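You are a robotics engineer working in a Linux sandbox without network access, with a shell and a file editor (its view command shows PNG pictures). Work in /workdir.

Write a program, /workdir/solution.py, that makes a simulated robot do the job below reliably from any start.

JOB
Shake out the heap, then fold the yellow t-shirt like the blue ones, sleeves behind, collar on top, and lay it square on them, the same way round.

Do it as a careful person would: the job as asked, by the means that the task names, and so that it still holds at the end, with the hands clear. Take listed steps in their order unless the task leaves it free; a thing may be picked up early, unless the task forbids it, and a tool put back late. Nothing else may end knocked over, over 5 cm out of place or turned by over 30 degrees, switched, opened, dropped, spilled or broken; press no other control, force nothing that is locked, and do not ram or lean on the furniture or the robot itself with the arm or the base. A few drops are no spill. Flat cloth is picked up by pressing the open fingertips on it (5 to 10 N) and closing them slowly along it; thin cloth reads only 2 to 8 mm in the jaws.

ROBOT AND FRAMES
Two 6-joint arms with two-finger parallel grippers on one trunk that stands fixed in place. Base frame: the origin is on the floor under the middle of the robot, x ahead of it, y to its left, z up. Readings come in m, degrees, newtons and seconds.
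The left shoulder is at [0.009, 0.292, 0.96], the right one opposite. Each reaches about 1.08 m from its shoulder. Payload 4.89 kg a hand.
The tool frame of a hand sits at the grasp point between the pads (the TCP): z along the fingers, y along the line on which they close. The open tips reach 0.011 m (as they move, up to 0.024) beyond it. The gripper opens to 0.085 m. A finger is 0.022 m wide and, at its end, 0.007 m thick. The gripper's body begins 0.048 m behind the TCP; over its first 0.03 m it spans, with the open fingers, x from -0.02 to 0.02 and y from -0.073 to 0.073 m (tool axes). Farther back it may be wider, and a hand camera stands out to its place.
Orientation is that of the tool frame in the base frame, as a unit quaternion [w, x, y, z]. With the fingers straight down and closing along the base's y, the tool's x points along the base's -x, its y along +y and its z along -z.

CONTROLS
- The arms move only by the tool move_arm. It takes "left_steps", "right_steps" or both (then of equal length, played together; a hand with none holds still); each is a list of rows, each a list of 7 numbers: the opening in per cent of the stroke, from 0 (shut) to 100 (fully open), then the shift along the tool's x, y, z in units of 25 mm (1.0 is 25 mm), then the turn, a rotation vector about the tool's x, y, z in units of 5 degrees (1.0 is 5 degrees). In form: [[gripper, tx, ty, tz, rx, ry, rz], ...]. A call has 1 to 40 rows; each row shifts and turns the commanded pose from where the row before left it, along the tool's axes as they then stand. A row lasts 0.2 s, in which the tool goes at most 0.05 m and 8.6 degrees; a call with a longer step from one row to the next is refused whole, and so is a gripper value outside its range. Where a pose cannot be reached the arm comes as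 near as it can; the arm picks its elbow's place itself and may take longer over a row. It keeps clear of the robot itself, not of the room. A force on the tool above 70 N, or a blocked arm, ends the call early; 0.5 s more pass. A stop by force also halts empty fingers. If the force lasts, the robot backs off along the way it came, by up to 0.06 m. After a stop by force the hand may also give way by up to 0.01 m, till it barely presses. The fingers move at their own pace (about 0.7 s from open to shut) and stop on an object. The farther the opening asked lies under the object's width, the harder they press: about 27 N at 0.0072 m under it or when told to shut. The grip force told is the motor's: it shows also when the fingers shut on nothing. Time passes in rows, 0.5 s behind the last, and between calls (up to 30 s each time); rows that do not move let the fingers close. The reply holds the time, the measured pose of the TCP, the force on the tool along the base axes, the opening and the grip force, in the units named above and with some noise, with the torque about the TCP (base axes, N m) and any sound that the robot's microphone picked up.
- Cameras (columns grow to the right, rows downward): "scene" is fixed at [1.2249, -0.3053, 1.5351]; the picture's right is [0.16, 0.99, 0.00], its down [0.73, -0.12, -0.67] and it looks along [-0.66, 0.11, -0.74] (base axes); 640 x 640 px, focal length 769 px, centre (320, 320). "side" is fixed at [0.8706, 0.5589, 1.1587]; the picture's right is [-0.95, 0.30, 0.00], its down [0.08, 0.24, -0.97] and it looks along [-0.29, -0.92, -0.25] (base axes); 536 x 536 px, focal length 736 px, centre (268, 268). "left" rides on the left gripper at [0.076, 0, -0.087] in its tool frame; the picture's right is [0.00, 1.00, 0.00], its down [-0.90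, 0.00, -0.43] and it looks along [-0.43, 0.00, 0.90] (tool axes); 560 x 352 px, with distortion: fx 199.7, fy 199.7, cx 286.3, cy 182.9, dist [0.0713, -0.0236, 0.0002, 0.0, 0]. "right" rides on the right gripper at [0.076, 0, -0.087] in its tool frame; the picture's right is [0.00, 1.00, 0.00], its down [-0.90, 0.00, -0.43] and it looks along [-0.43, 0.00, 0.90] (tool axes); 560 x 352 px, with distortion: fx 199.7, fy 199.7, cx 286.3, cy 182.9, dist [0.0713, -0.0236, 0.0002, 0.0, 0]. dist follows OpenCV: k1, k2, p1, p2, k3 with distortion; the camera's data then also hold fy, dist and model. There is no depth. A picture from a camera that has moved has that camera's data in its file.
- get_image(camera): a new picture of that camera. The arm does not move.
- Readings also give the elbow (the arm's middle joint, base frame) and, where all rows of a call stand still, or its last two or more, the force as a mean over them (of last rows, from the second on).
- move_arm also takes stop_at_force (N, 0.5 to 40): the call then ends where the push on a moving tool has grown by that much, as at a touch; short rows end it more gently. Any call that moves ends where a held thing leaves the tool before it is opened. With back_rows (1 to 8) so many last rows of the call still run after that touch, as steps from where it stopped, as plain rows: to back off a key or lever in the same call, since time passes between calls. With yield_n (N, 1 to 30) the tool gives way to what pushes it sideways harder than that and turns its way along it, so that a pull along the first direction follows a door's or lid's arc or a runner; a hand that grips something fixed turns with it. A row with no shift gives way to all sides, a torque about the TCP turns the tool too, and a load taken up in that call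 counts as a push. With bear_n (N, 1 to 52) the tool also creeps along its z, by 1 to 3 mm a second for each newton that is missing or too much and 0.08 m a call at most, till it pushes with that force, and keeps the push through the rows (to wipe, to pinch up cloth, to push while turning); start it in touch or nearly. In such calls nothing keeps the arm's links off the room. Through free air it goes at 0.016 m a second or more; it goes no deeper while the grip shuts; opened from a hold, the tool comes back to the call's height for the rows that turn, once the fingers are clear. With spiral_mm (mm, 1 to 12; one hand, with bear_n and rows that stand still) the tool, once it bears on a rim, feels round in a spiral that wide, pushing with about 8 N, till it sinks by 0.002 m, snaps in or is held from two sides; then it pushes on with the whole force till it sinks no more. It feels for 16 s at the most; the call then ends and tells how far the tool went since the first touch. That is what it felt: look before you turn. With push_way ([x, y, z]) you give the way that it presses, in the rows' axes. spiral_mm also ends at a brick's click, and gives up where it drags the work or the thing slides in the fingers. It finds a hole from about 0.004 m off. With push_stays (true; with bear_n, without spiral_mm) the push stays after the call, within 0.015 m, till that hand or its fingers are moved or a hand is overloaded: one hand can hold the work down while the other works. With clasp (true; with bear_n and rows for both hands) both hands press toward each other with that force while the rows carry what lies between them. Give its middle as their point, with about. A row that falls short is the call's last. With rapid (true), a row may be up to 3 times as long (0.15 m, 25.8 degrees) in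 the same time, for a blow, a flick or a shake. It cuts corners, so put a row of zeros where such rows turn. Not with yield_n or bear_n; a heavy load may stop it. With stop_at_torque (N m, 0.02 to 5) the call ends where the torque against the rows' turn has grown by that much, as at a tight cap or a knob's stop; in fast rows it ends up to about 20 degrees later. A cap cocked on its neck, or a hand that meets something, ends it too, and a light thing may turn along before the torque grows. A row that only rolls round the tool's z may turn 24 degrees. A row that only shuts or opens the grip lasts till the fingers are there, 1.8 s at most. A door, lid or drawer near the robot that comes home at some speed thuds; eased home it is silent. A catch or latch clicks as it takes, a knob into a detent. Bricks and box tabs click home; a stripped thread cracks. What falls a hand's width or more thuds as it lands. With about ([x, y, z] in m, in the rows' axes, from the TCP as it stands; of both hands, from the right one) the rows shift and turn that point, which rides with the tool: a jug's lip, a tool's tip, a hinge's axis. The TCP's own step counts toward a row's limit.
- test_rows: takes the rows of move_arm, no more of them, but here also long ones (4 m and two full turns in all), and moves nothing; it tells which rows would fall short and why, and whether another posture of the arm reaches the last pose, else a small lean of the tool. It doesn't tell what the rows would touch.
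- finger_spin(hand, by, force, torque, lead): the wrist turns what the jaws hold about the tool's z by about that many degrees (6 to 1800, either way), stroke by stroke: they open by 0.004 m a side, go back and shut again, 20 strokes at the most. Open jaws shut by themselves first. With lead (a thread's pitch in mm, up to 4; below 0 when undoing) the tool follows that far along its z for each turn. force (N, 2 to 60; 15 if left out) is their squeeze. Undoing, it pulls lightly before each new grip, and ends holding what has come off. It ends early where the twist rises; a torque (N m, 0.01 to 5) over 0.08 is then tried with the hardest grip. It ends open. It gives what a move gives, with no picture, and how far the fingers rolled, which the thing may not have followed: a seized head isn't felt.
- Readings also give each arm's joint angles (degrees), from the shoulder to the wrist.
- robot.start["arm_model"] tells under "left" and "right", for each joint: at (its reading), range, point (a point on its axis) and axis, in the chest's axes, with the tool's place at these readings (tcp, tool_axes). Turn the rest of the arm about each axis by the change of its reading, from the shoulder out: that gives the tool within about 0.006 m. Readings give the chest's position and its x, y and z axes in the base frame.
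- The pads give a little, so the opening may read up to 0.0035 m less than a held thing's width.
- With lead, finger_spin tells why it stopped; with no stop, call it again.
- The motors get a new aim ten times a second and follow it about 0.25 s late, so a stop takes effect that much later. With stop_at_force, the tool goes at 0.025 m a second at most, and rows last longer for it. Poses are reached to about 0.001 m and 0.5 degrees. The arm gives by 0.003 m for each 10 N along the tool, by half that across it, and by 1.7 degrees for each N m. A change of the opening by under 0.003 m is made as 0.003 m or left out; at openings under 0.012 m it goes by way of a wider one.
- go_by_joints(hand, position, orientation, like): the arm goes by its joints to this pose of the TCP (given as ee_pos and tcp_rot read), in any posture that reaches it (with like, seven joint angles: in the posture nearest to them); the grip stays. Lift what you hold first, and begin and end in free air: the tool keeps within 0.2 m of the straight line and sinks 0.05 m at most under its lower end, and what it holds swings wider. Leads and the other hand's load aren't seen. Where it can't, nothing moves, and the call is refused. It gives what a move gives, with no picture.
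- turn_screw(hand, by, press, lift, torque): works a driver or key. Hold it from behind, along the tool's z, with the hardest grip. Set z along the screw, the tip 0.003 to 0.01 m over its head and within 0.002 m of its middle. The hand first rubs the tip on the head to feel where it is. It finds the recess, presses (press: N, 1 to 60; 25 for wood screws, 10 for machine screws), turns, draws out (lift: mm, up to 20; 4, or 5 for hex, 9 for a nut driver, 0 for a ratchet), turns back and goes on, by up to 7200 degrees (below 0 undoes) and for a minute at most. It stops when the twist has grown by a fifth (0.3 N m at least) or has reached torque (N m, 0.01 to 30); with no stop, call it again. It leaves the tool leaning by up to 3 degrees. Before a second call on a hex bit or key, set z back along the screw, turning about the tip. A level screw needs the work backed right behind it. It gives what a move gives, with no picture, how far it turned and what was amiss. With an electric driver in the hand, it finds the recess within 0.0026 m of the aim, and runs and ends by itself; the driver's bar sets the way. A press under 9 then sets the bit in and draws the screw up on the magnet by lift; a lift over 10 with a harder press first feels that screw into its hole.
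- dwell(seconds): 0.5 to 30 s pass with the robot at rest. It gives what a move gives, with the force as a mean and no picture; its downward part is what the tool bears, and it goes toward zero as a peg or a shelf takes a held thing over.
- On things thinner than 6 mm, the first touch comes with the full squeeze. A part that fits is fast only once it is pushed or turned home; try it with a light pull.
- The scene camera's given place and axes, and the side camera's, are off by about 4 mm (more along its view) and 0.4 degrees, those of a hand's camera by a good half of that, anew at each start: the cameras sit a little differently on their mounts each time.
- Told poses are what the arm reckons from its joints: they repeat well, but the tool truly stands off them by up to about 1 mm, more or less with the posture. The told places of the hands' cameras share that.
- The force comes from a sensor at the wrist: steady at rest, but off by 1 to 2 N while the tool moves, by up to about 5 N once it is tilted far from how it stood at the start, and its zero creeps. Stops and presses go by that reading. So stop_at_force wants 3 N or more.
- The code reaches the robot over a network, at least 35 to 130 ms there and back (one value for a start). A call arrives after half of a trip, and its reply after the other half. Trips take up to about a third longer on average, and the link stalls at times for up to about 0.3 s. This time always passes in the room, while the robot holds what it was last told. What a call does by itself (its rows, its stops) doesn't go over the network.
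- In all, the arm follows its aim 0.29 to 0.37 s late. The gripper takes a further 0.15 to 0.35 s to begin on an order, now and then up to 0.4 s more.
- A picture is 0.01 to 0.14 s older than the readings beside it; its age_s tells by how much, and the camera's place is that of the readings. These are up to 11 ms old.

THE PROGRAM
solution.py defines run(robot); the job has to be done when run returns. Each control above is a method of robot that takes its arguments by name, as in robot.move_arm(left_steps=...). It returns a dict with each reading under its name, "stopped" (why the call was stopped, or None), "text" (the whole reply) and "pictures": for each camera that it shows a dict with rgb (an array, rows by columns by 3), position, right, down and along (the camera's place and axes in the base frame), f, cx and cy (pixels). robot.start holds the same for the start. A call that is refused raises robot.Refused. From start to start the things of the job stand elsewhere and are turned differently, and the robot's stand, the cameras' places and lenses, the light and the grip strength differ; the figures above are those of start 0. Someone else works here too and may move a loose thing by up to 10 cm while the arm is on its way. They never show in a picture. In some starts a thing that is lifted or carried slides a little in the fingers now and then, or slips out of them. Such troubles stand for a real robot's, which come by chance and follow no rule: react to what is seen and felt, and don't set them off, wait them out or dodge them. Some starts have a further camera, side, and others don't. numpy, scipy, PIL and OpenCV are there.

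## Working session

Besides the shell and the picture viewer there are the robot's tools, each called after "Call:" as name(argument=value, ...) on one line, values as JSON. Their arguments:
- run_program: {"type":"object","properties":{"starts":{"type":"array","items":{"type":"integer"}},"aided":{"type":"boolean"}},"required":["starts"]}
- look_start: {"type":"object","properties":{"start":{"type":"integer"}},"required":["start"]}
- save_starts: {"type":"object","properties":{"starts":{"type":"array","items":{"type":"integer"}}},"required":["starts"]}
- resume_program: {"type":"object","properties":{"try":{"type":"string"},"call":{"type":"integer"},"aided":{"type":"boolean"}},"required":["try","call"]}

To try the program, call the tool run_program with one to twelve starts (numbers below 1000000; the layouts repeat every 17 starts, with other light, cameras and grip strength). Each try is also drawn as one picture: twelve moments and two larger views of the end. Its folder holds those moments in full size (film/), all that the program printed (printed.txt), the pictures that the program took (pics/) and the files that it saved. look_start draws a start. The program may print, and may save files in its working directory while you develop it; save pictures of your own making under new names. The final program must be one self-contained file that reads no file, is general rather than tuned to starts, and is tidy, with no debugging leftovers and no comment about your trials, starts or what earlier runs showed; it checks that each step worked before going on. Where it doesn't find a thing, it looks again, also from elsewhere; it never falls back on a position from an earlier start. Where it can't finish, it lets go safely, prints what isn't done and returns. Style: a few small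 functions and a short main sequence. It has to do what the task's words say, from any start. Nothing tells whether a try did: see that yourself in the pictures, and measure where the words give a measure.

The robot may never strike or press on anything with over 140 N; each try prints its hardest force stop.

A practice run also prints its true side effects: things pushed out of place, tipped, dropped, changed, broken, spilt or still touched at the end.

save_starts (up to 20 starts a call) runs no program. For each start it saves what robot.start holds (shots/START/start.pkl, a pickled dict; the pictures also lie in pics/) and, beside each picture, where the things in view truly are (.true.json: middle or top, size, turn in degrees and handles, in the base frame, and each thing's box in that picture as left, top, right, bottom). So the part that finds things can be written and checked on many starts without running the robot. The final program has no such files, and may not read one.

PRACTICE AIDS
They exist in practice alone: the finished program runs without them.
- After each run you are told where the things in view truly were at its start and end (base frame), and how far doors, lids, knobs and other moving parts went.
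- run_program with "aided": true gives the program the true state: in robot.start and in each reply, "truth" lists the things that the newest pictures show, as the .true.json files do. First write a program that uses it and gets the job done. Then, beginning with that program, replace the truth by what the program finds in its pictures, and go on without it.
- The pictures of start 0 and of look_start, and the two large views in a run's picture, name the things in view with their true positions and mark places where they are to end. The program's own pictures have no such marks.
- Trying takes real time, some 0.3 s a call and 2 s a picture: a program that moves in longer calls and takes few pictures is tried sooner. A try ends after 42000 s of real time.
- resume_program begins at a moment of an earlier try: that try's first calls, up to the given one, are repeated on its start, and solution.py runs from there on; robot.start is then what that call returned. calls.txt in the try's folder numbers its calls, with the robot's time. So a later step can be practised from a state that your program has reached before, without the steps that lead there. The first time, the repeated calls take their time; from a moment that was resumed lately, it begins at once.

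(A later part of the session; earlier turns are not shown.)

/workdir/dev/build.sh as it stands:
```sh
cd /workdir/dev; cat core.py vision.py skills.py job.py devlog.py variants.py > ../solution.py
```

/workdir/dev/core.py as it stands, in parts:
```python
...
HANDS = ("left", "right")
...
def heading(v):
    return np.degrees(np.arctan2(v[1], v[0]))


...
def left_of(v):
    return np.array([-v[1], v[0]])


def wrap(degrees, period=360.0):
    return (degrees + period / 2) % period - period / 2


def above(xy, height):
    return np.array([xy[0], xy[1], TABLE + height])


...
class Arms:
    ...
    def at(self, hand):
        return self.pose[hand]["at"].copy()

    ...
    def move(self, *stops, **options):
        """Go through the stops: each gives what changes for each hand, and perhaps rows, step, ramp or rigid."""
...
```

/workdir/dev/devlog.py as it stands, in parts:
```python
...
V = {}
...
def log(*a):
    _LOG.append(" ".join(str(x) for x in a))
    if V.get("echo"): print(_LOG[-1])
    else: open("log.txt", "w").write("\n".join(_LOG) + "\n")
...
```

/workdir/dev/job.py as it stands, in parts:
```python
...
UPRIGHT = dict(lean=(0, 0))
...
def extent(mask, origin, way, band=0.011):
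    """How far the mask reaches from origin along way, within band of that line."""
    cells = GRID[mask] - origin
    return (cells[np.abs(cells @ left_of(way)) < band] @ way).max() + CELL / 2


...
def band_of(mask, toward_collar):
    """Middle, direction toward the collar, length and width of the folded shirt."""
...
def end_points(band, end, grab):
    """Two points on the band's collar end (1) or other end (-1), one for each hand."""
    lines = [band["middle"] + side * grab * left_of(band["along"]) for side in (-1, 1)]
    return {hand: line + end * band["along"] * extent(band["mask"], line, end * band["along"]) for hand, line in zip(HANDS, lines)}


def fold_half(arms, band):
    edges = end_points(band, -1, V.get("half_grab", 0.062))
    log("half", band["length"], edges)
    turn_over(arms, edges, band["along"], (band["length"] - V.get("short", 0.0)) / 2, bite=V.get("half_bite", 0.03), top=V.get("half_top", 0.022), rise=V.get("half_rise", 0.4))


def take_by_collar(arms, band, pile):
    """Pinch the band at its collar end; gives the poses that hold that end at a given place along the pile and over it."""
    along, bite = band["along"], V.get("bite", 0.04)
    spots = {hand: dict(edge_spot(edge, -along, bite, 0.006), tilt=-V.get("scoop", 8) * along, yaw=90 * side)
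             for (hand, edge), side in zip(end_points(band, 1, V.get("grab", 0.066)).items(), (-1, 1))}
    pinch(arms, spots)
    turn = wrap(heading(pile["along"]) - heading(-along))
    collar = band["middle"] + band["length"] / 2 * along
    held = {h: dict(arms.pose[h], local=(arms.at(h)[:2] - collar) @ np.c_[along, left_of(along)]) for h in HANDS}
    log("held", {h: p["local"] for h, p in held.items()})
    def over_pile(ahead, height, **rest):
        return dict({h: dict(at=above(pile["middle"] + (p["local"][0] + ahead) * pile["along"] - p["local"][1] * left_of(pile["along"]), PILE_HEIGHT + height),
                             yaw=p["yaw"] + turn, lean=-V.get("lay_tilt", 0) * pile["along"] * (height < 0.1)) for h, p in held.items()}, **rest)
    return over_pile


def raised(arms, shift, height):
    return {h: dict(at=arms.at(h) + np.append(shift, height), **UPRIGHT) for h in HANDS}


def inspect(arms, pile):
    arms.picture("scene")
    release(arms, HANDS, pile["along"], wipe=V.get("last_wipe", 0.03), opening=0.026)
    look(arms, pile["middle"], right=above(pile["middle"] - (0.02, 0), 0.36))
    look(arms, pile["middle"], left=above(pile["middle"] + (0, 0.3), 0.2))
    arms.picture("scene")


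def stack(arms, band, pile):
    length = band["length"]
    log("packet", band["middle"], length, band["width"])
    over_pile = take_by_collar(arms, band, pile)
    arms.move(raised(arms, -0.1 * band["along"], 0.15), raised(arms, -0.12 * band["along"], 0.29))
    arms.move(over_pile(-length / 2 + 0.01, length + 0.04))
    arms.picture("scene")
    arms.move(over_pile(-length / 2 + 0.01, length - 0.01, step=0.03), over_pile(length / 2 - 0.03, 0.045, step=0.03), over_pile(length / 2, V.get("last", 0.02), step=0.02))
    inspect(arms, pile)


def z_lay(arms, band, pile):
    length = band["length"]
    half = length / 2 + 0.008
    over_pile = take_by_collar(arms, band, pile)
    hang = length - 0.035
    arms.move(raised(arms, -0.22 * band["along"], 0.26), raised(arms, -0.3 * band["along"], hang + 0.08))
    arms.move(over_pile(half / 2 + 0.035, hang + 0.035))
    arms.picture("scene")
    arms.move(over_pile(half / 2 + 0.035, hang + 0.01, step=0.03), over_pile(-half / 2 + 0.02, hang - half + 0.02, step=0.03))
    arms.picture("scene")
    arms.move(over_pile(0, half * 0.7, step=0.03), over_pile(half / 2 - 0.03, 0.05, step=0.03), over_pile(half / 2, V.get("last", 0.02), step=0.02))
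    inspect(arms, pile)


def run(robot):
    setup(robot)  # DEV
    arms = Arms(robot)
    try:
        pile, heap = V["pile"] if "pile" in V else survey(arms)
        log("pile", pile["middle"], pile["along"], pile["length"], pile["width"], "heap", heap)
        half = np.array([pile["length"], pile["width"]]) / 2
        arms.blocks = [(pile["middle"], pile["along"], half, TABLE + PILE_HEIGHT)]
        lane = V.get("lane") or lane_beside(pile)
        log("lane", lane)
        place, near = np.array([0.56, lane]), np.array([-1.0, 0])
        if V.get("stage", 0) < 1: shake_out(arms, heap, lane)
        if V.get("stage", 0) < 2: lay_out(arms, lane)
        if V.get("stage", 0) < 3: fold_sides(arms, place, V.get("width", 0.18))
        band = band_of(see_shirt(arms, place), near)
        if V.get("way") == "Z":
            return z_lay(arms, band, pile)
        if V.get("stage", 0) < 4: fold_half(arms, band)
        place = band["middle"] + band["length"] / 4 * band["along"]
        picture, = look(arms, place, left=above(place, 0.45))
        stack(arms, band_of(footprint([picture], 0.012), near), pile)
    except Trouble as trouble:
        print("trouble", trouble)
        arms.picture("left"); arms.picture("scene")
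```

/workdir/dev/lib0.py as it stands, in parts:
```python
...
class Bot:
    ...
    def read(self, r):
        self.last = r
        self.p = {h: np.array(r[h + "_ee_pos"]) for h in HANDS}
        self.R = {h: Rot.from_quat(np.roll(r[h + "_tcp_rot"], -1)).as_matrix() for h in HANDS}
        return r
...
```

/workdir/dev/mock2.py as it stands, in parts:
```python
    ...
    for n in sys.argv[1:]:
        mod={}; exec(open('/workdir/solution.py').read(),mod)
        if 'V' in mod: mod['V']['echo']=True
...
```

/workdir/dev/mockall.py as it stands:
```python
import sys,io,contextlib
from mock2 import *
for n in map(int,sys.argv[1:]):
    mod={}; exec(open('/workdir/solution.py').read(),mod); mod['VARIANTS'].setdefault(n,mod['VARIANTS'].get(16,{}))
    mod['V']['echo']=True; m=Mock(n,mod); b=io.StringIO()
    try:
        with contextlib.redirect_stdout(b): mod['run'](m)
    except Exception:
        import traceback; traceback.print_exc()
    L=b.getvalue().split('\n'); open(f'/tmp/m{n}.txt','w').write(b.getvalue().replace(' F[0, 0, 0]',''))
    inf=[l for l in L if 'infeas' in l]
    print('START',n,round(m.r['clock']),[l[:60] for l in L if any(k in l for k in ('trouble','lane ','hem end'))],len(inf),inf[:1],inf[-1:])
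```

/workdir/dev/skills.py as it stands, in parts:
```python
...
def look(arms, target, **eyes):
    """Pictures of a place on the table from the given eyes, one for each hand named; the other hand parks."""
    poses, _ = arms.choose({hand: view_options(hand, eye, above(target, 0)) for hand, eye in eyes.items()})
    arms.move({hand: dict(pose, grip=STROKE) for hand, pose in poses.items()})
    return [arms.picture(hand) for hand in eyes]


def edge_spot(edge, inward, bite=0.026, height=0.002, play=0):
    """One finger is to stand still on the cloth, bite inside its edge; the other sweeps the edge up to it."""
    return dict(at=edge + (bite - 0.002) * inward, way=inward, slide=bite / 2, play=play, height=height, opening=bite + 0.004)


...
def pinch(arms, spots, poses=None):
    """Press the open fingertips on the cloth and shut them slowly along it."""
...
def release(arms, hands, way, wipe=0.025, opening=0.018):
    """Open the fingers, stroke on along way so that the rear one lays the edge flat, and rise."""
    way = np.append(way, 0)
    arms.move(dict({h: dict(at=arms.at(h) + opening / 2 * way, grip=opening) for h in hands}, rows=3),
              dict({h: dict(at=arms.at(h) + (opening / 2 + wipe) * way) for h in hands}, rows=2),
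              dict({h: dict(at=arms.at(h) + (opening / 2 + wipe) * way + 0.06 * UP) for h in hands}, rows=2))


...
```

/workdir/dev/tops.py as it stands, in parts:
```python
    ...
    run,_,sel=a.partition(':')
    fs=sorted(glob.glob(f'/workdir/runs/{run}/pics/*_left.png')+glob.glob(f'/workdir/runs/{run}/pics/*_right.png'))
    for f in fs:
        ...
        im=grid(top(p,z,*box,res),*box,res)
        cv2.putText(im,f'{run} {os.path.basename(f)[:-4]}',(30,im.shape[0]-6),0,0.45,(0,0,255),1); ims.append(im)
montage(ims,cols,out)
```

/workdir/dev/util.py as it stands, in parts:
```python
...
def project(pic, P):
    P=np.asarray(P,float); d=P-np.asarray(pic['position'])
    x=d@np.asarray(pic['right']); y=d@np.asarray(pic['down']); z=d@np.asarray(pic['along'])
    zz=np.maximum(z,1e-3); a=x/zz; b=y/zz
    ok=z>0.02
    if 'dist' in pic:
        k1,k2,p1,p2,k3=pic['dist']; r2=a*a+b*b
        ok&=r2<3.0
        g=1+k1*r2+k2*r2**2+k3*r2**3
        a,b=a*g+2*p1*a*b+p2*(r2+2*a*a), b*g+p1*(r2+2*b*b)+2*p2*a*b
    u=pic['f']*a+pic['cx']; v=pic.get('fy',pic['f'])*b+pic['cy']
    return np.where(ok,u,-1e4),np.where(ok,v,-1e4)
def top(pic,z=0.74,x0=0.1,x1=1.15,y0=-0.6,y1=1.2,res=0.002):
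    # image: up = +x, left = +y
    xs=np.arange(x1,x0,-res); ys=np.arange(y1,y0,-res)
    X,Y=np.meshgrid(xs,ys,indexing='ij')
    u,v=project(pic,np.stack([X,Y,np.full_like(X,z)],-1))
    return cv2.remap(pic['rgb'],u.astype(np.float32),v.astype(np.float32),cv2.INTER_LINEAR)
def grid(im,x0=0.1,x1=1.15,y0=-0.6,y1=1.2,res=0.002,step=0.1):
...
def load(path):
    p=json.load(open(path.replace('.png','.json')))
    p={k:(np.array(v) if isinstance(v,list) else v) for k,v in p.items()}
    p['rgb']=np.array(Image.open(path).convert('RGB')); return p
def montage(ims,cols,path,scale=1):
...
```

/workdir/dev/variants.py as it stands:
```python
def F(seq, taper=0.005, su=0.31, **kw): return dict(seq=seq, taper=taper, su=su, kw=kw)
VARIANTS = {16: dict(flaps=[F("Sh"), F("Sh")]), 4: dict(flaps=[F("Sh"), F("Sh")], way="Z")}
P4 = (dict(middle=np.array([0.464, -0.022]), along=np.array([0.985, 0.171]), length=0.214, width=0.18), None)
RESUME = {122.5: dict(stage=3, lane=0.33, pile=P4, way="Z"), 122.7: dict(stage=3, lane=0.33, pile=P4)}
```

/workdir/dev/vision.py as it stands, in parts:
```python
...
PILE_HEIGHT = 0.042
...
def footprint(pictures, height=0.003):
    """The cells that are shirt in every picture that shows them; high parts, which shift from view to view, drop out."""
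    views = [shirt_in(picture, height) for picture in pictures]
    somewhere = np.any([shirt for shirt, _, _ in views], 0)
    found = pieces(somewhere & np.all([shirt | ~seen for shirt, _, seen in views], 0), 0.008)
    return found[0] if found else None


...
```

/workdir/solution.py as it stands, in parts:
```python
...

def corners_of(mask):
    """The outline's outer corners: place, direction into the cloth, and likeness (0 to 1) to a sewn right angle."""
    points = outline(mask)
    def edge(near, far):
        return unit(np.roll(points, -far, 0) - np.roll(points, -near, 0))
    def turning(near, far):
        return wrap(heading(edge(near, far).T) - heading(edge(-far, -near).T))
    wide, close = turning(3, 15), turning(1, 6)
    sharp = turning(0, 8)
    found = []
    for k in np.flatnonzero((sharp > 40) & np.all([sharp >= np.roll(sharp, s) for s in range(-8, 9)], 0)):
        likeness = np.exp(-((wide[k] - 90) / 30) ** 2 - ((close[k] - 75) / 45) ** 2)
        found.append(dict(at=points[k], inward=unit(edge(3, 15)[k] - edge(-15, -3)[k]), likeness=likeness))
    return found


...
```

View /tmp/a.png

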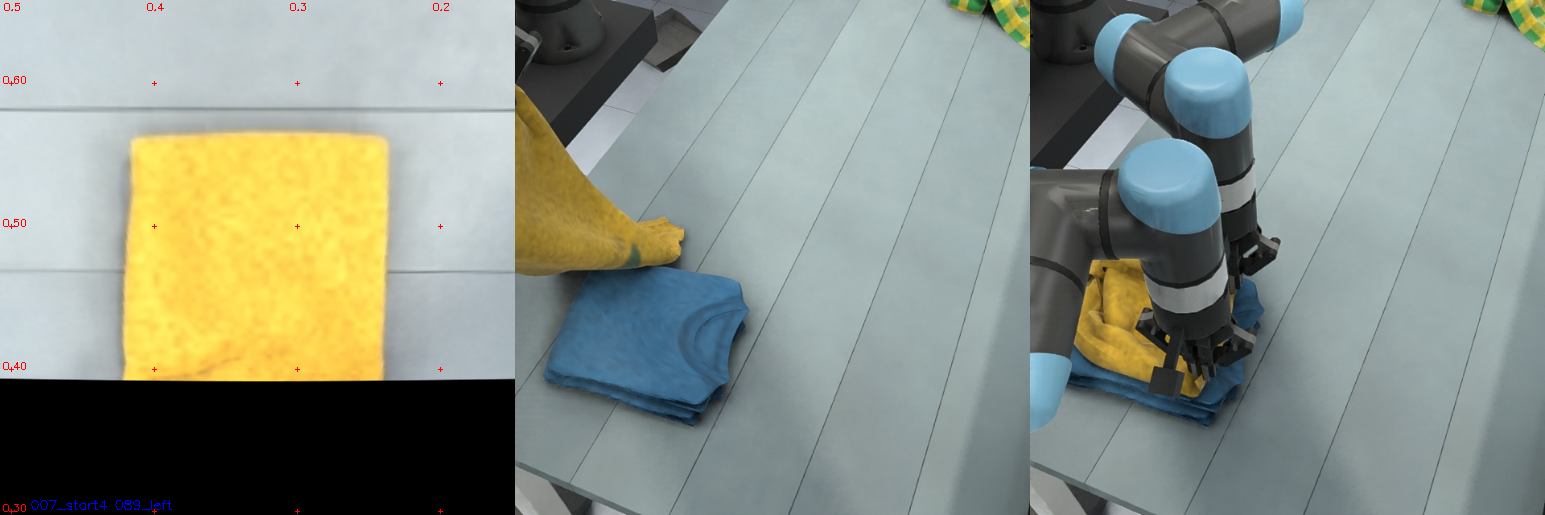

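```bash
cd /workdir/dev; R=0.15 Z=0.755 python3 tops.py /tmp/a1.png 1 0.0006 009_start4:90; cd ../runs; python3 -c "
import cv2,numpy as np,glob
fs=['/tmp/a1.png','009_start4/film/04_149s.png','009_start4/film/03_139s.png']
ims=[cv2.imread(f) for f in fs]; print([i.shape for i in ims])
ims=[cv2.resize(i,(515,515)) for i in ims]
cv2.imwrite('/tmp/a.png',np.hstack(ims[:3]))
"; grep truth 009_start4/log.txt | sed -n 2p
```

```text
[(501, 501, 3), (400, 640, 3), (400, 640, 3)]
   truth left {'centre': [0.467, 0.329, 0.754], 'top_z': 0.784, 'own_corners': [[0.35, 0.375, 0.745], [0.364, 0.296, 0.746], [0.459, 0.291, 0.759], [0.48, 0.358, 0.751]], 'lies_open': 0.27, 'neck': [0.355, 0.328, 0.742]}
```

View /tmp/a.png

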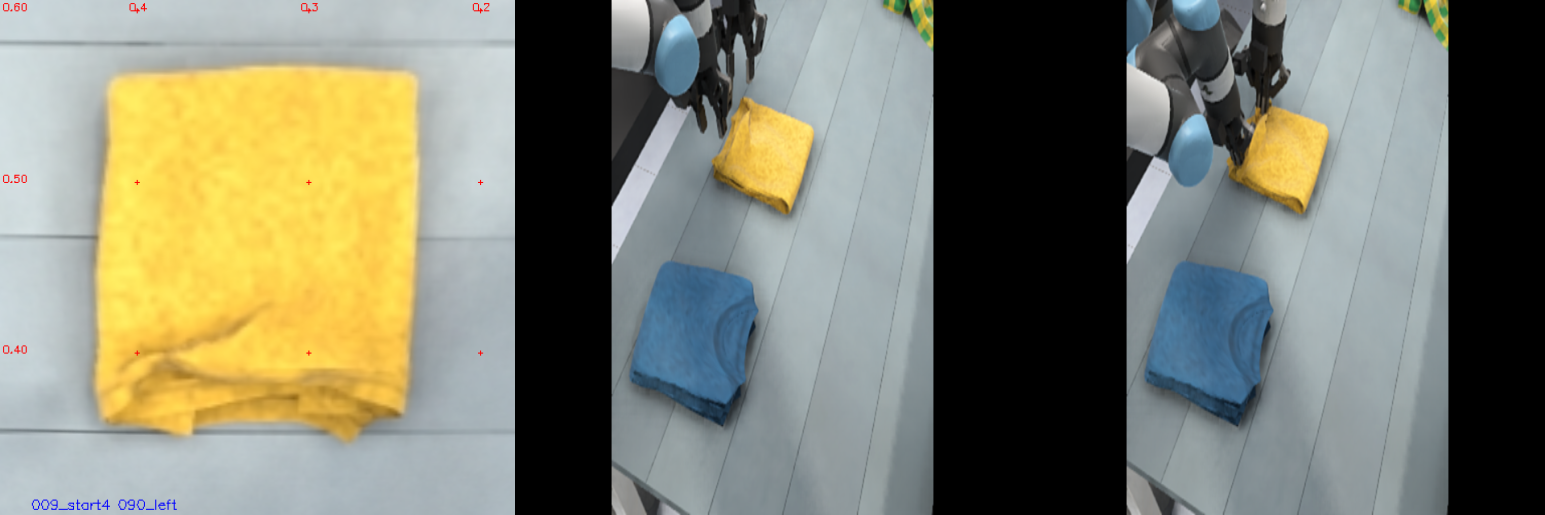

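```bash
cd /workdir/dev; python3 - <<'E'
s=open('job.py').read()
i=s.index("def take_by_collar"); j=s.index("def run(")
s=s[:i]+'''def raised(arms, shift, height):
    return {h: dict(at=arms.at(h) + np.append(shift, height), **UPRIGHT) for h in HANDS}


def fold_top(arms, band):
    """Collar half over the hem half; the fold ends where the collar was."""
    along, length, bite = band["along"], band["length"], V.get("top_bite", 0.04)
    pinch(arms, {hand: dict(edge_spot(edge, -along, bite, 0.003), yaw=90 * side)
                 for (hand, edge), side in zip(end_points(band, 1, V.get("top_grab", 0.07)).items(), (-1, 1))})
    half = length / 2
    drag = V.get("drag", 0.17)
    def stop(ahead, height, **rest):
        return dict(raised(arms, -ahead * along, height), step=0.03, **rest)
    # the fold is to lie at half - drag from the collar's old place
    fold = half - drag - bite
    arms.move(stop(0.0, 0.08), stop(fold - 0.045, half - bite - 0.02), stop(fold + 0.04, half - bite - 0.025),
              stop(fold + half - bite - 0.035, 0.05), stop(fold + half - bite, V.get("top_last", 0.014)))
    release(arms, HANDS, -along, wipe=0.03, opening=0.022)


def stack(arms, band, pile):
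    """band: along points from the fold to the open end."""
    along, length, bite = band["along"], band["length"], V.get("bite", 0.034)
    log("packet", band["middle"], length, band["width"])
    sides = (-1, 1) if along[0] < 0 else (1, -1)
    lines = {h: band["middle"] + side * V.get("grab", 0.066) * left_of(along) for h, side in zip(HANDS, sides)}
    pinch(arms, {h: dict(edge_spot(line - along * extent(band["mask"], line, -along), along, bite, 0.006), tilt=V.get("scoop", 6) * along, yaw=yaw)
                 for (h, line), yaw in zip(lines.items(), (-90, 90))})
    ahead = along * np.sign(along[0])
    turn = wrap(heading(pile["along"]) - heading(ahead))
    held = {h: dict(arms.pose[h], aside=(arms.at(h)[:2] - band["middle"]) @ left_of(ahead)) for h in HANDS}
    def over_pile(place, height, **rest):
        return dict({h: dict(at=above(pile["middle"] + place * pile["along"] + p["aside"] * left_of(pile["along"]), PILE_HEIGHT + height),
                             yaw=p["yaw"] + turn, lean=V.get("lay_tilt", 0) * pile["along"] * (height < 0.1)) for h, p in held.items()}, **rest)
    hang, end = length - V.get("hang_less", 0.02), -length / 2 + V.get("end_in", 0.02)
    arms.move(raised(arms, 0.08 * along, 0.14), raised(arms, 0.1 * along, hang + 0.08))
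    arms.move(over_pile(length / 2 + 0.05, hang + 0.035))
    arms.picture("scene")
    arms.move(over_pile(length / 2 + 0.05, hang - 0.015, step=0.03), over_pile(length / 2 - 0.04, hang - 0.025, step=0.03),
              over_pile(end + 0.03, 0.05, step=0.03), over_pile(end, V.get("last", 0.018), step=0.02))
    arms.picture("scene")
    release(arms, HANDS, -pile["along"], wipe=V.get("last_wipe", 0.015), opening=0.03)
    look(arms, pile["middle"], right=above(pile["middle"] - (0.02, 0), 0.36))
    look(arms, pile["middle"], left=above(pile["middle"] + (0, 0.3), 0.2))
    arms.picture("scene")


'''+s[j:]
i=s.index('        if V.get("way") == "Z"'); j=s.index("    except Trouble")
s=s[:i]+'''        if V.get("way") == "H":
            fold_top(arms, band)
            near = -near
        else:
            fold_half(arms, band)
        place = band["middle"] + band["length"] / 4 * band["along"]
        picture, = look(arms, place, left=above(place, 0.45))
        stack(arms, band_of(footprint([picture], 0.012), near), pile)
'''+s[j:]
open('job.py','w').write(s)
s=open('variants.py').read().replace('way="Z"','way="H"')
open('variants.py','w').write(s)
E
sh build.sh; python3 mockall.py 10 4; grep -A12 packet /tmp/m10.txt | cut -c1-200; tail -n 28 /tmp/m4.txt | head -8| cut -c1-200
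```

```text
START 10 146 ['lane 0.2', 'hem end 0.755'] 0 [] []
START 4 149 ['lane 0.33100000000000007', 'hem end 0.755'] 0 [] []
packet [0.487 0.2  ] 0.22799998116493225 0.18200000715255737
[    3s  122.0] 13r l:[0.588, 0.266, 0.815] y-90 l[-6, 0] w38.0 r:[0.588, 0.134, 0.815] y90 l[-6, 0] w38.0 
[    3s  123.4]  4r l:[0.588, 0.266, 0.746] y-90 l[-6, 0] w38.0 r:[0.588, 0.134, 0.746] y90 l[-6, 0] w38.0 
[    3s  125.2]  6r l:[0.571, 0.266, 0.746] y-90 l[-6, 0] w4.0 r:[0.571, 0.134, 0.746] y90 l[-6, 0] w4.0 
[    3s  127.4]  8r l:[0.471, 0.266, 1.034] y-90 l[0, 0] w4.0 r:[0.471, 0.134, 1.034] y90 l[0, 0] w4.0 
[    3s  130.2] 11r l:[0.644, -0.196, 1.024] y-99 l[0, 0] w4.0 r:[0.624, -0.326, 1.024] y81 l[0, 0] w4.0 
   pic scene
[    3s  132.4]  8r l:[0.517, -0.176, 0.926] y-99 l[0, 0] w4.0 r:[0.496, -0.306, 0.926] y81 l[0, 0] w4.0 
[    3s  134.6]  8r l:[0.39, -0.156, 0.799] y-99 l[0, 0] w4.0 r:[0.369, -0.286, 0.799] y81 l[0, 0] w4.0 
   pic scene
[    3s  136.6]  7r l:[0.36, -0.151, 0.859] y-99 l[0, 0] w30.0 r:[0.339, -0.282, 0.859] y81 l[0, 0] w30.0 
[    3s  141.6] 22r l:[0.45, 0.8, 1.1] y0 l[0, 0] w85.0 r:[0.521, -0.236, 0.983] y0 l[-4, 0] w85.0 
   pic right
[    2s  106.0] 10r l:[0.582, 0.331, 1.186] y0 l[-2, 0] w85.0 r:[0.45, -0.35, 1.1] y0 l[0, 0] w85.0 
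   pic left
[    3s  106.8]  1r l:[0.582, 0.331, 1.186] y0 l[-2, 0] w85.0 r:[0.45, -0.35, 1.1] y0 l[0, 0] w85.0 
   pic left
[    3s  110.4] 15r l:[0.369, 0.4, 0.812] y-90 l[0, 0] w44.0 r:[0.369, 0.26, 0.812] y90 l[0, 0] w44.0 
[    3s  111.8]  4r l:[0.369, 0.4, 0.743] y-90 l[0, 0] w44.0 r:[0.369, 0.26, 0.743] y90 l[0, 0] w44.0 
[    3s  113.6]  6r l:[0.389, 0.4, 0.743] y-90 l[0, 0] w4.0 r:[0.389, 0.26, 0.743] y90 l[0, 0] w4.0 
[    3s  115.8]  8r l:[0.406, 0.4, 0.895] y-90 l[0, 0] w4.0 r:[0.406, 0.26, 0.895] y90 l[0, 0] w4.0 
```

Call:
resume_program(try="006_start4", call=57, aided=true)

```text
start 4: the program ran to its end; ended at 175 s after 25 calls; force stops 0; side effects: none; picture: runs/010_start4/film.png
truly, at the start (base frame, m): small yellow t-shirt middle [0.762, -0.004, 0.772], its own corners (two of the hem, then the upper outer ends) [[0.683, 0.005, 0.741], [0.756, 0.0, 0.741], [0.793, -0.11, 0.741], [0.721, 0.081, 0.741]], the middle of its top edge [0.84, -0.042, 0.745], 20% lying open; folded blue t-shirt middle [0.469, -0.022, 0.771], turned -80.0 degrees; folded blue t-shirt middle [0.471, -0.024, 0.75], turned -83.0 degrees
truly, at the end (base frame, m): small yellow t-shirt middle [0.449, -0.021, 0.795], its own corners (two of the hem, then the upper outer ends) [[0.534, 0.067, 0.787], [0.546, -0.059, 0.787], [0.484, -0.057, 0.79], [0.446, 0.011, 0.8]], the middle of its top edge [0.562, 0.008, 0.783], 29% lying open; folded blue t-shirt middle [0.469, -0.022, 0.771], turned -80.0 degrees; folded blue t-shirt middle [0.471, -0.024, 0.75], turned -83.0 degrees
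```

Call:
resume_program(try="006_start4", call=56, aided=true)

```text
start 4: the program ran to its end; ended at 179 s after 25 calls; force stops 0; side effects: none; picture: runs/011_start4/film.png
truly, at the start (base frame, m): small yellow t-shirt middle [0.762, -0.004, 0.772], its own corners (two of the hem, then the upper outer ends) [[0.683, 0.005, 0.741], [0.756, 0.0, 0.741], [0.793, -0.11, 0.741], [0.721, 0.081, 0.741]], the middle of its top edge [0.84, -0.042, 0.745], 20% lying open; folded blue t-shirt middle [0.469, -0.022, 0.771], turned -80.0 degrees; folded blue t-shirt middle [0.471, -0.024, 0.75], turned -83.0 degrees
truly, at the end (base frame, m): small yellow t-shirt middle [0.437, -0.032, 0.793], its own corners (two of the hem, then the upper outer ends) [[0.583, 0.033, 0.795], [0.594, -0.047, 0.787], [0.416, -0.076, 0.791], [0.383, 0.004, 0.794]], the middle of its top edge [0.495, -0.022, 0.787], 33% lying open; folded blue t-shirt middle [0.469, -0.022, 0.771], turned -81.0 degrees; folded blue t-shirt middle [0.471, -0.024, 0.75], turned -83.0 degrees
```

```bash
cd /workdir/dev; cat > sheet.py <<'E'
import sys,glob,os,numpy as np,cv2
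from util import *
# usage: sheet.py out cols size item...   item = run:idx[@z[@R]] (top view for hand cams with @z, else raw picture)
out,cols,size=sys.argv[1],int(sys.argv[2]),int(sys.argv[3]); ims=[]
for a in sys.argv[4:]:
    run,_,sels=a.partition(':')
    fs=sorted(glob.glob(f'/workdir/runs/{run}/pics/*.png'))
    for sel in sels.split(','):
        sel,*zr=sel.split('@'); k=int(sel)
        f=fs[k] if k<0 else [f for f in fs if int(os.path.basename(f)[:3])==k][0]
        p=load(f)
        if zr:
            z=float(zr[0]); R=float(zr[1]) if len(zr)>1 else 0.16
            big=top(p,z,0.1,1.1,-0.5,1.1,0.004).astype(float); m=((np.minimum(big[...,0],big[...,1])-big[...,2])/(big.max(-1)+12)>0.25)&(big[...,0]>big[...,1])
            n,lab,st,cen=cv2.connectedComponentsWithStats(m.astype(np.uint8)); c=p['position'][:2]
            if n>1:
                i=1+np.argmax(st[1:,4]); x,y,w,h=st[i,:4]; c=np.array([1.1-(y+h/2)*0.004,1.1-(x+w/2)*0.004])
            box=(c[0]-R,c[0]+R,c[1]-R,c[1]+R); res=2*R/size
            im=grid(top(p,z,*box,res),*box,res)[:size,:size]
        else:
            im=p['rgb']; h,w=im.shape[:2]; 
            if w>h: im=im[:,(w-h)//2:(w+h)//2]
            im=cv2.resize(im,(size,size),interpolation=cv2.INTER_AREA if h>size else cv2.INTER_CUBIC)
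        im=np.ascontiguousarray(im); cv2.putText(im,f'{run} {os.path.basename(f)[:-4]}',(30,im.shape[0]-6),0,0.45,(0,0,255),1); ims.append(im)
montage(ims,cols,out)
E
python3 sheet.py /tmp/a.png 4 420 010_start4:-6@0.755,-5,-3@0.80,-1 011_start4:-6@0.755,-5,-3@0.80,-1; cd ..; for r in 010 011; do sed -e "s/'own_corners/\n      /" runs/${r}_start4/log.txt | grep -v '^      ' | cut -c1-200 | tail -n 24 | head -20; echo; done
```

```text
[   19s  128.2] 17r l:[0.77, 0.393, 0.809] y-90 l[0, 0] w34.0 F[-0.6, 0.2, 0.2] r:[0.766, 0.277, 0.812] y-90 l[0, 30] w33.7 F[-0.9, 0.1, 3.1] 
[   35s  129.8]  4r l:[0.772, 0.393, 0.743] y-90 l[0, 0] w34.0 F[0.0, 0.0, 4.0] r:[0.771, 0.276, 0.748] y-90 l[0, 30] w34.0 F[-0.6, 0.7, 4.6] 
[   79s  131.9]  6r l:[0.757, 0.393, 0.744] y-90 l[0, 0] w3.7 F[1.4, -0.6, 6.5] r:[0.756, 0.277, 0.749] y-90 l[0, 30] w3.3 F[0.3, 0.9, 6.6] 
[  158s  134.6]  9r l:[0.571, 0.393, 0.901] y-90 l[0, -6] w3.3 F[-0.9, 0.4, 0.2] r:[0.57, 0.273, 0.903] y-90 l[0, 15] w3.3 F[0.3, 1.1, 1.6] 
[  245s  137.2]  9r l:[0.385, 0.393, 0.763] y-90 l[-6, -6] w3.3 F[-0.4, -0.2, 0.2] r:[0.382, 0.269, 0.762] y-90 l[6, 12] w3.3 F[0.6, 1.5, 2.0] 
[  300s  139.4]  7r l:[0.351, 0.393, 0.823] y-90 l[-6, -6] w18.5 F[-0.6, -0.3, 0.1] r:[0.349, 0.268, 0.822] y-90 l[6, 12] w18.5 F[-0.7, 0.1, 1.9] 
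[  310s  143.3] 15r l:[0.521, 0.33, 1.07] y0 l[-7, 0] w85.1 F[-0.3, 1.1, -0.1] r:[0.452, -0.35, 1.103] y0 l[0, 0] w84.7 F[0.4, 0.5, 1.3] 
   truth left {'centre': [0.468, 0.328, 0.754], 'top_z': 0.782, 
packet [0.462 0.328] 0.21550566542660038 0.1867225357779578
[  322s  147.4] 15r l:[0.553, 0.392, 0.816] y-91 l[-6, 0] w38.1 F[-0.1, 0.3, 0.3] r:[0.551, 0.259, 0.812] y89 l[-6, 0] w38.1 F[0.6, 1.5, 0.0] 
[  350s  149.0]  4r l:[0.552, 0.392, 0.747] y-91 l[-6, 0] w38.1 F[0.0, 0.3, 1.9] r:[0.555, 0.26, 0.747] y89 l[-6, 0] w38.1 F[0.9, 0.1, 1.4] 
[  447s  151.8]  6r l:[0.536, 0.393, 0.748] y-91 l[-6, 0] w8.5 F[0.1, -0.6, 7.6] r:[0.539, 0.26, 0.747] y89 l[-6, 0] w8.1 F[1.8, 1.2, 5.3] 
[  520s  154.0]  7r l:[0.436, 0.395, 1.022] y-91 l[0, 0] w8.1 F[-0.3, -0.5, -0.8] r:[0.439, 0.263, 1.02] y89 l[0, 0] w8.1 F[0.0, 0.5, 0.1] 
[  616s  157.6]  9r l:[0.607, 0.07, 1.011] y-80 l[0, 0] w8.1 F[-0.1, 0.3, 0.0] r:[0.632, -0.06, 1.012] y100 l[0, 0] w8.1 F[0.1, 1.1, -0.1] 
   truth scene {'centre': [0.617, 0.006, 0.927], 'top_z': 1.034, 
[  722s  161.1]  8r l:[0.477, 0.048, 0.911] y-80 l[0, 0] w8.1 F[-0.2, -0.2, 0.1] r:[0.502, -0.083, 0.912] y100 l[0, 0] w8.1 F[-0.3, 2.0, 0.7] 
[  788s  163.3]  7r l:[0.365, 0.029, 0.8] y-80 l[0, 0] w8.1 F[1.0, 0.1, 1.0] r:[0.39, -0.102, 0.8] y100 l[0, 0] w8.1 F[0.8, 1.2, 1.5] 
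   truth scene {'centre': [0.45, -0.021, 0.795], 'top_z': 0.822, 
[  845s  165.7]  7r l:[0.335, 0.024, 0.86] y-80 l[0, 0] w30.0 F[-0.1, 0.2, -0.1] r:[0.36, -0.107, 0.86] y100 l[0, 0] w30.0 F[-0.1, 0.9, 0.3] 
[  853s  170.1] 18r l:[0.454, 0.8, 1.101] y0 l[0, 0] w84.7 F[-0.3, 0.4, 0.1] r:[0.514, -0.02, 0.984] y-0 l[-4, 0] w85.1 F[0.2, 0.9, 0.5] 

[   18s  128.6] 15r l:[0.371, 0.402, 0.814] y-90 l[0, 0] w44.8 F[-0.1, 0.0, 0.2] r:[0.359, 0.26, 0.81] y90 l[0, 0] w43.7 F[0.4, 0.4, 1.1] 
[   53s  131.2]  4r l:[0.373, 0.401, 0.743] y-90 l[0, 0] w44.8 F[-0.4, 0.0, 2.0] r:[0.361, 0.26, 0.743] y90 l[0, 0] w44.0 F[1.1, 1.0, 2.0] 
[  149s  134.5]  6r l:[0.394, 0.401, 0.745] y-90 l[0, 0] w4.4 F[0.1, 0.7, 10.8] r:[0.38, 0.262, 0.744] y90 l[0, 0] w3.3 F[-0.2, 0.4, 6.1] 
[  234s  136.9]  8r l:[0.412, 0.401, 0.895] y-90 l[0, 0] w3.7 F[-1.1, -0.3, -0.3] r:[0.4, 0.261, 0.895] y90 l[0, 0] w2.2 F[0.1, 0.8, 0.8] 
[  320s  139.4]  8r l:[0.577, 0.4, 0.755] y-90 l[0, 0] w4.1 F[-1.5, -0.4, 2.0] r:[0.564, 0.261, 0.755] y90 l[0, 0] w3.0 F[-0.1, 0.9, 0.6] 
[  389s  141.6]  7r l:[0.618, 0.4, 0.814] y-90 l[0, 0] w21.8 F[-0.3, 0.3, 0.1] r:[0.606, 0.261, 0.814] y90 l[0, 0] w21.5 F[0.2, 0.7, 0.9] 
[  409s  146.6] 16r l:[0.521, 0.332, 1.07] y0 l[-7, 0] w85.1 F[-0.3, 0.7, -0.3] r:[0.454, -0.35, 1.102] y0 l[0, 0] w84.7 F[0.2, 1.2, 0.2] 
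   truth left {'centre': [0.541, 0.333, 0.753], 'top_z': 0.777, 
packet [0.569 0.33 ] 0.24403446137105594 0.1883424284015386
[  420s  151.0] 16r l:[0.474, 0.414, 0.816] y-99 l[6, -1] w38.5 F[-0.8, -0.2, -0.2] r:[0.449, 0.291, 0.813] y81 l[7, 4] w37.7 F[-0.4, 0.4, 1.8] 
[  485s  153.6]  4r l:[0.474, 0.413, 0.748] y-99 l[6, -1] w38.5 F[-0.4, 0.3, 2.2] r:[0.452, 0.291, 0.747] y81 l[7, 4] w38.1 F[0.2, 1.2, 2.9] 
[  556s  155.6]  6r l:[0.49, 0.411, 0.748] y-99 l[6, -1] w7.8 F[-2.1, -0.3, 5.8] r:[0.468, 0.289, 0.748] y81 l[7, 4] w8.1 F[-1.5, 1.9, 7.9] 
[  618s  158.2]  8r l:[0.591, 0.393, 1.05] y-99 l[0, 0] w6.3 F[-0.4, 0.1, -0.7] r:[0.568, 0.274, 1.049] y81 l[0, 6] w7.0 F[-0.6, 0.4, 1.1] 
[  683s  161.5]  8r l:[0.62, 0.074, 1.039] y-80 l[0, 0] w6.3 F[-0.1, 0.0, -0.2] r:[0.644, -0.049, 1.041] y100 l[0, 0] w7.0 F[0.7, 2.4, 1.0] 
   truth scene {'centre': [0.64, 0.005, 0.96], 'top_z': 1.06, 
[  742s  164.3]  9r l:[0.475, 0.049, 0.926] y-80 l[0, 0] w6.3 F[-0.2, -0.4, -0.4] r:[0.498, -0.076, 0.926] y100 l[0, 0] w7.0 F[-0.6, 0.6, 1.1] 
[  801s  166.8]  8r l:[0.351, 0.028, 0.801] y-80 l[0, 0] w6.3 F[-0.1, -1.2, 0.3] r:[0.373, -0.097, 0.802] y100 l[0, 0] w7.0 F[1.6, 1.8, 2.1] 
   truth scene {'centre': [0.438, -0.031, 0.794], 'top_z': 0.822, 
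[  856s  170.1]  7r l:[0.321, 0.022, 0.861] y-80 l[0, 0] w30.3 F[-0.3, 0.7, -0.5] r:[0.344, -0.102, 0.861] y100 l[0, 0] w30.3 F[-0.1, 0.7, 1.0] 
[  868s  174.7] 18r l:[0.456, 0.798, 1.1] y0 l[0, 0] w85.1 F[-0.4, -1.0, -0.2] r:[0.514, -0.021, 0.982] y-0 l[-4, 0] w85.1 F[-0.5, 0.9, 0.6] 
```

View /tmp/a.png

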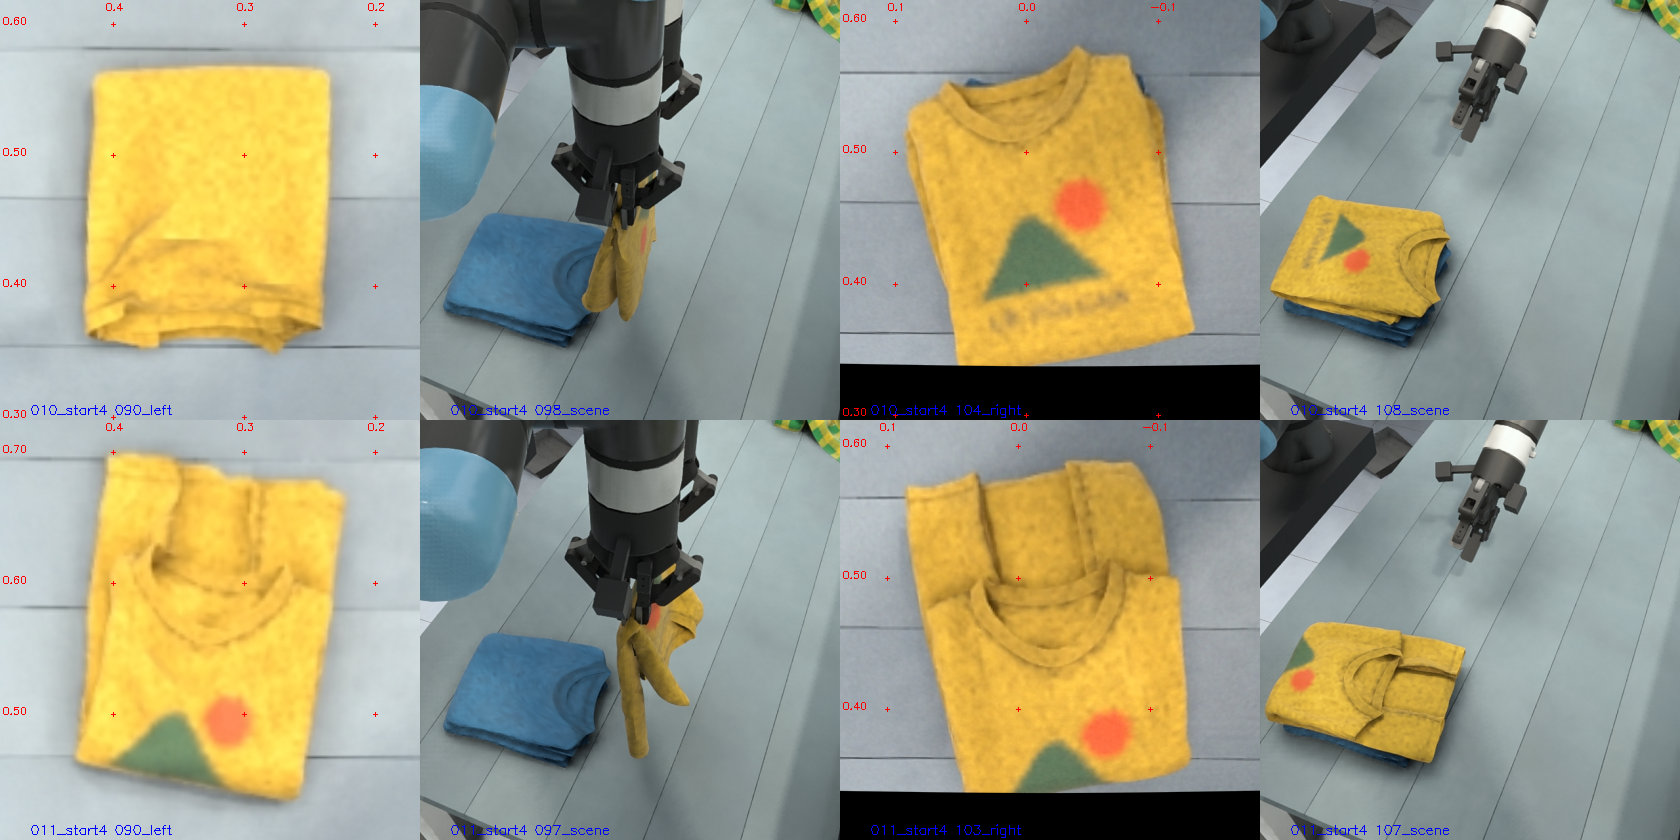

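```bash
cd /workdir/dev; cat > evalheap.py <<'E'
import glob,sys,os,re,numpy as np,cv2
from util import *
m={}; exec(open('/workdir/solution.py').read(),m)
ims=[]
for run in sys.argv[1:]:
    log=open(f'/workdir/runs/{run}/log.txt').read()
    fs=sorted(glob.glob(f'/workdir/runs/{run}/pics/*_left.png')); fs=[f for f in fs if os.path.exists(f.replace('_left','_right').replace(os.path.basename(f)[:3]+'_right','%03d_right'%(int(os.path.basename(f)[:3])+1)))]
    f=fs[1]; g=f.replace(os.path.basename(f),'%03d_right.png'%(int(os.path.basename(f)[:3])+1))
    ps=[load(f),load(g)]; mask=m['footprint'](ps); cs=m['corners_of'](mask)
    oc=re.search(r"own_corners': (\[\[.*?\]\])",log); oc=np.array(eval(oc.group(1))) if oc else None
    c=m['GRID'][mask].mean(0); R=0.17; res=2*R/400; box=(c[0]-R,c[0]+R,c[1]-R,c[1]+R)
    px=lambda p:(int((box[3]-p[1])/res),int((box[1]-p[0])/res))
    im=(top(ps[0],0.742,*box,res)//2+top(ps[1],0.742,*box,res)//2)
    for p in m['outline'](mask): cv2.circle(im,px(p),0,(0,0,0),-1)
    for k in cs: cv2.circle(im,px(k['at']),3,(255,0,0),-1); cv2.putText(im,'%.2f'%k['likeness'],px(k['at']),0,0.45,(255,0,0),1)
    if oc is not None:
        for p in oc: cv2.circle(im,px(p),3,(0,0,255),-1)
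    cv2.putText(im,run,(5,15),0,0.5,(0,0,255),1); ims.append(im)
montage(ims,4,'/tmp/a.png')
E
python3 evalheap.py 006_start{7,0,4,5,10,12,15,16}
```

```text
(no output)
```

View /tmp/a.png

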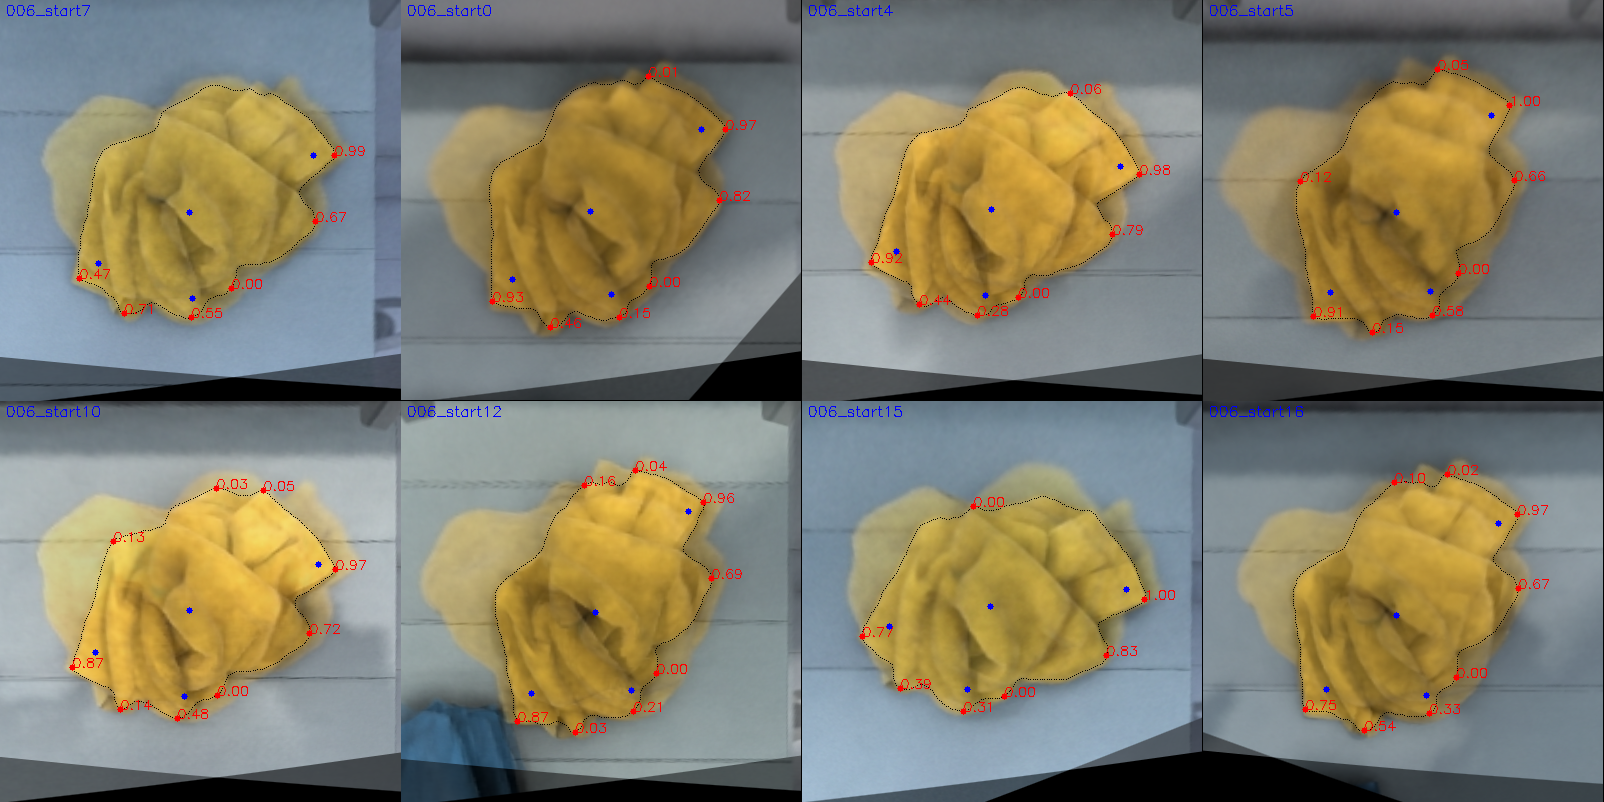

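```bash
cd /workdir/runs; python3 -c "
import cv2,numpy as np,glob
a=cv2.imread('010_start4/pics/107_left.png'); b=cv2.imread('010_start4/pics/108_scene.png'); c=cv2.imread('010_start4/pics/104_right.png')
a=cv2.resize(a[40:220,170:410],(720,540),interpolation=cv2.INTER_CUBIC); b=cv2.resize(b[280:550,0:320],(640,540),interpolation=cv2.INTER_CUBIC)
cv2.imwrite('/tmp/a.png',np.hstack([a,b]))
"; grep truth 010_start4/log.txt | tail -1; python3 -c "
import json;print(json.load(open('/workdir/shots/4/pics/000_scene.true.json')))"
```

```text
   truth scene {'centre': [0.449, -0.021, 0.795], 'top_z': 0.816, 'own_corners': [[0.534, 0.067, 0.787], [0.546, -0.059, 0.787], [0.484, -0.057, 0.79], [0.446, 0.011, 0.8]], 'lies_open': 0.29, 'neck': [0.562, 0.008, 0.783]}
{'time_s': 0.0, 'things': [{'name': 'small yellow t-shirt', 'centre': [0.762, -0.004, 0.772], 'corners': [[0.851, -0.065, 0.742], [0.709, 0.106, 0.743], [0.671, 0.063, 0.744], [0.788, -0.129, 0.748]], 'top_z': 0.851, 'own_corners': [[0.683, 0.005, 0.741], [0.756, 0.0, 0.741], [0.793, -0.11, 0.741], [0.721, 0.081, 0.741]], 'lies_open': 0.2, 'neck': [0.84, -0.042, 0.745], 'box': [365, 399, 552, 640]}, {'name': 'folded blue t-shirt', 'centre': [0.469, -0.022, 0.771], 'size': [0.189, 0.229, 0.021], 'yaw': -80.0, 'tilt': 0, 'foot_top_z': [0.761, 0.782], 'box': [44, 325, 292, 513]}, {'name': 'folded blue t-shirt', 'centre': [0.471, -0.024, 0.75], 'size': [0.189, 0.229, 0.021], 'yaw': -83.0, 'tilt': 0, 'foot_top_z': [0.738, 0.762], 'box': [36, 398, 287, 531]}]}
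```

View /tmp/a.png

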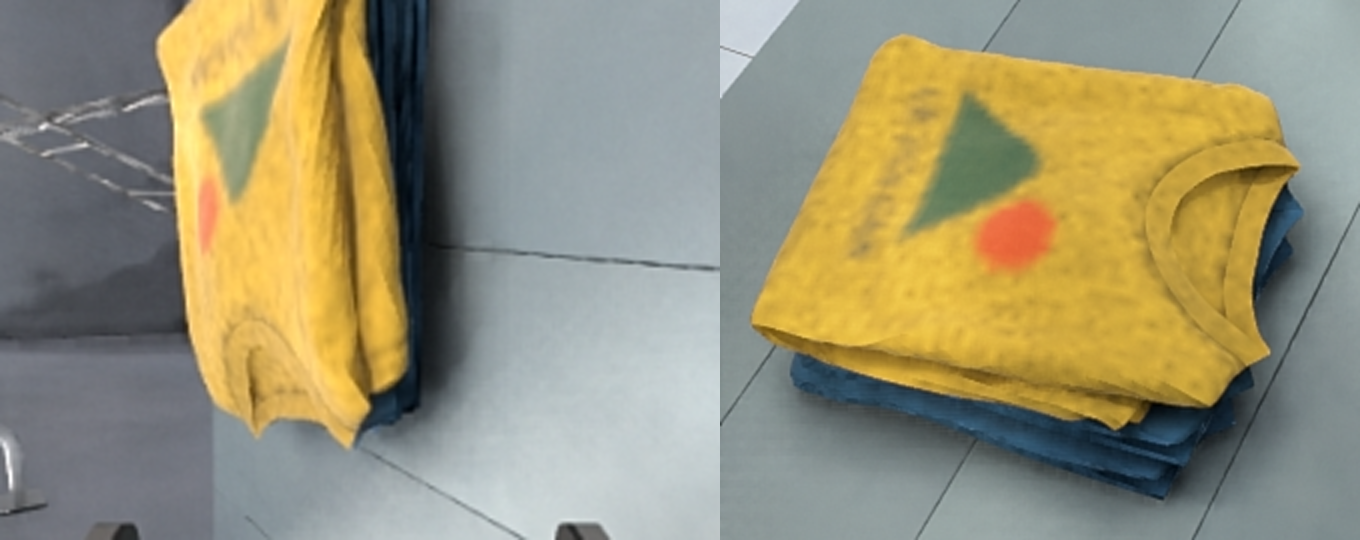

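```bash
cd /workdir/runs; python3 -c "
import cv2,numpy as np,glob,json
ims=[]
for f in ['006_start4/pics/095_left.png','006_start7/pics/%s'%sorted(__import__('os').listdir('006_start7/pics'))[-3],'006_start0/pics/%s'%sorted(__import__('os').listdir('006_start0/pics'))[-3]]:
    a=cv2.imread(f); j=json.load(open(f.replace('png','json')))
    for y in (0.12,0.3,0.5): cv2.line(a,(0,int(j['cy']+y*j['f'])),(559,int(j['cy']+y*j['f'])),(0,0,255),1)
    for x in (-0.5,-0.3,-0.15,0.15,0.3,0.5): cv2.line(a,(int(j['cx']+x*j['f']),200),(int(j['cx']+x*j['f']),351),(0,0,255),1)
    ims.append(a)
cv2.imwrite('/tmp/a.png',np.hstack(ims))
"
```

```text
(no output)
```

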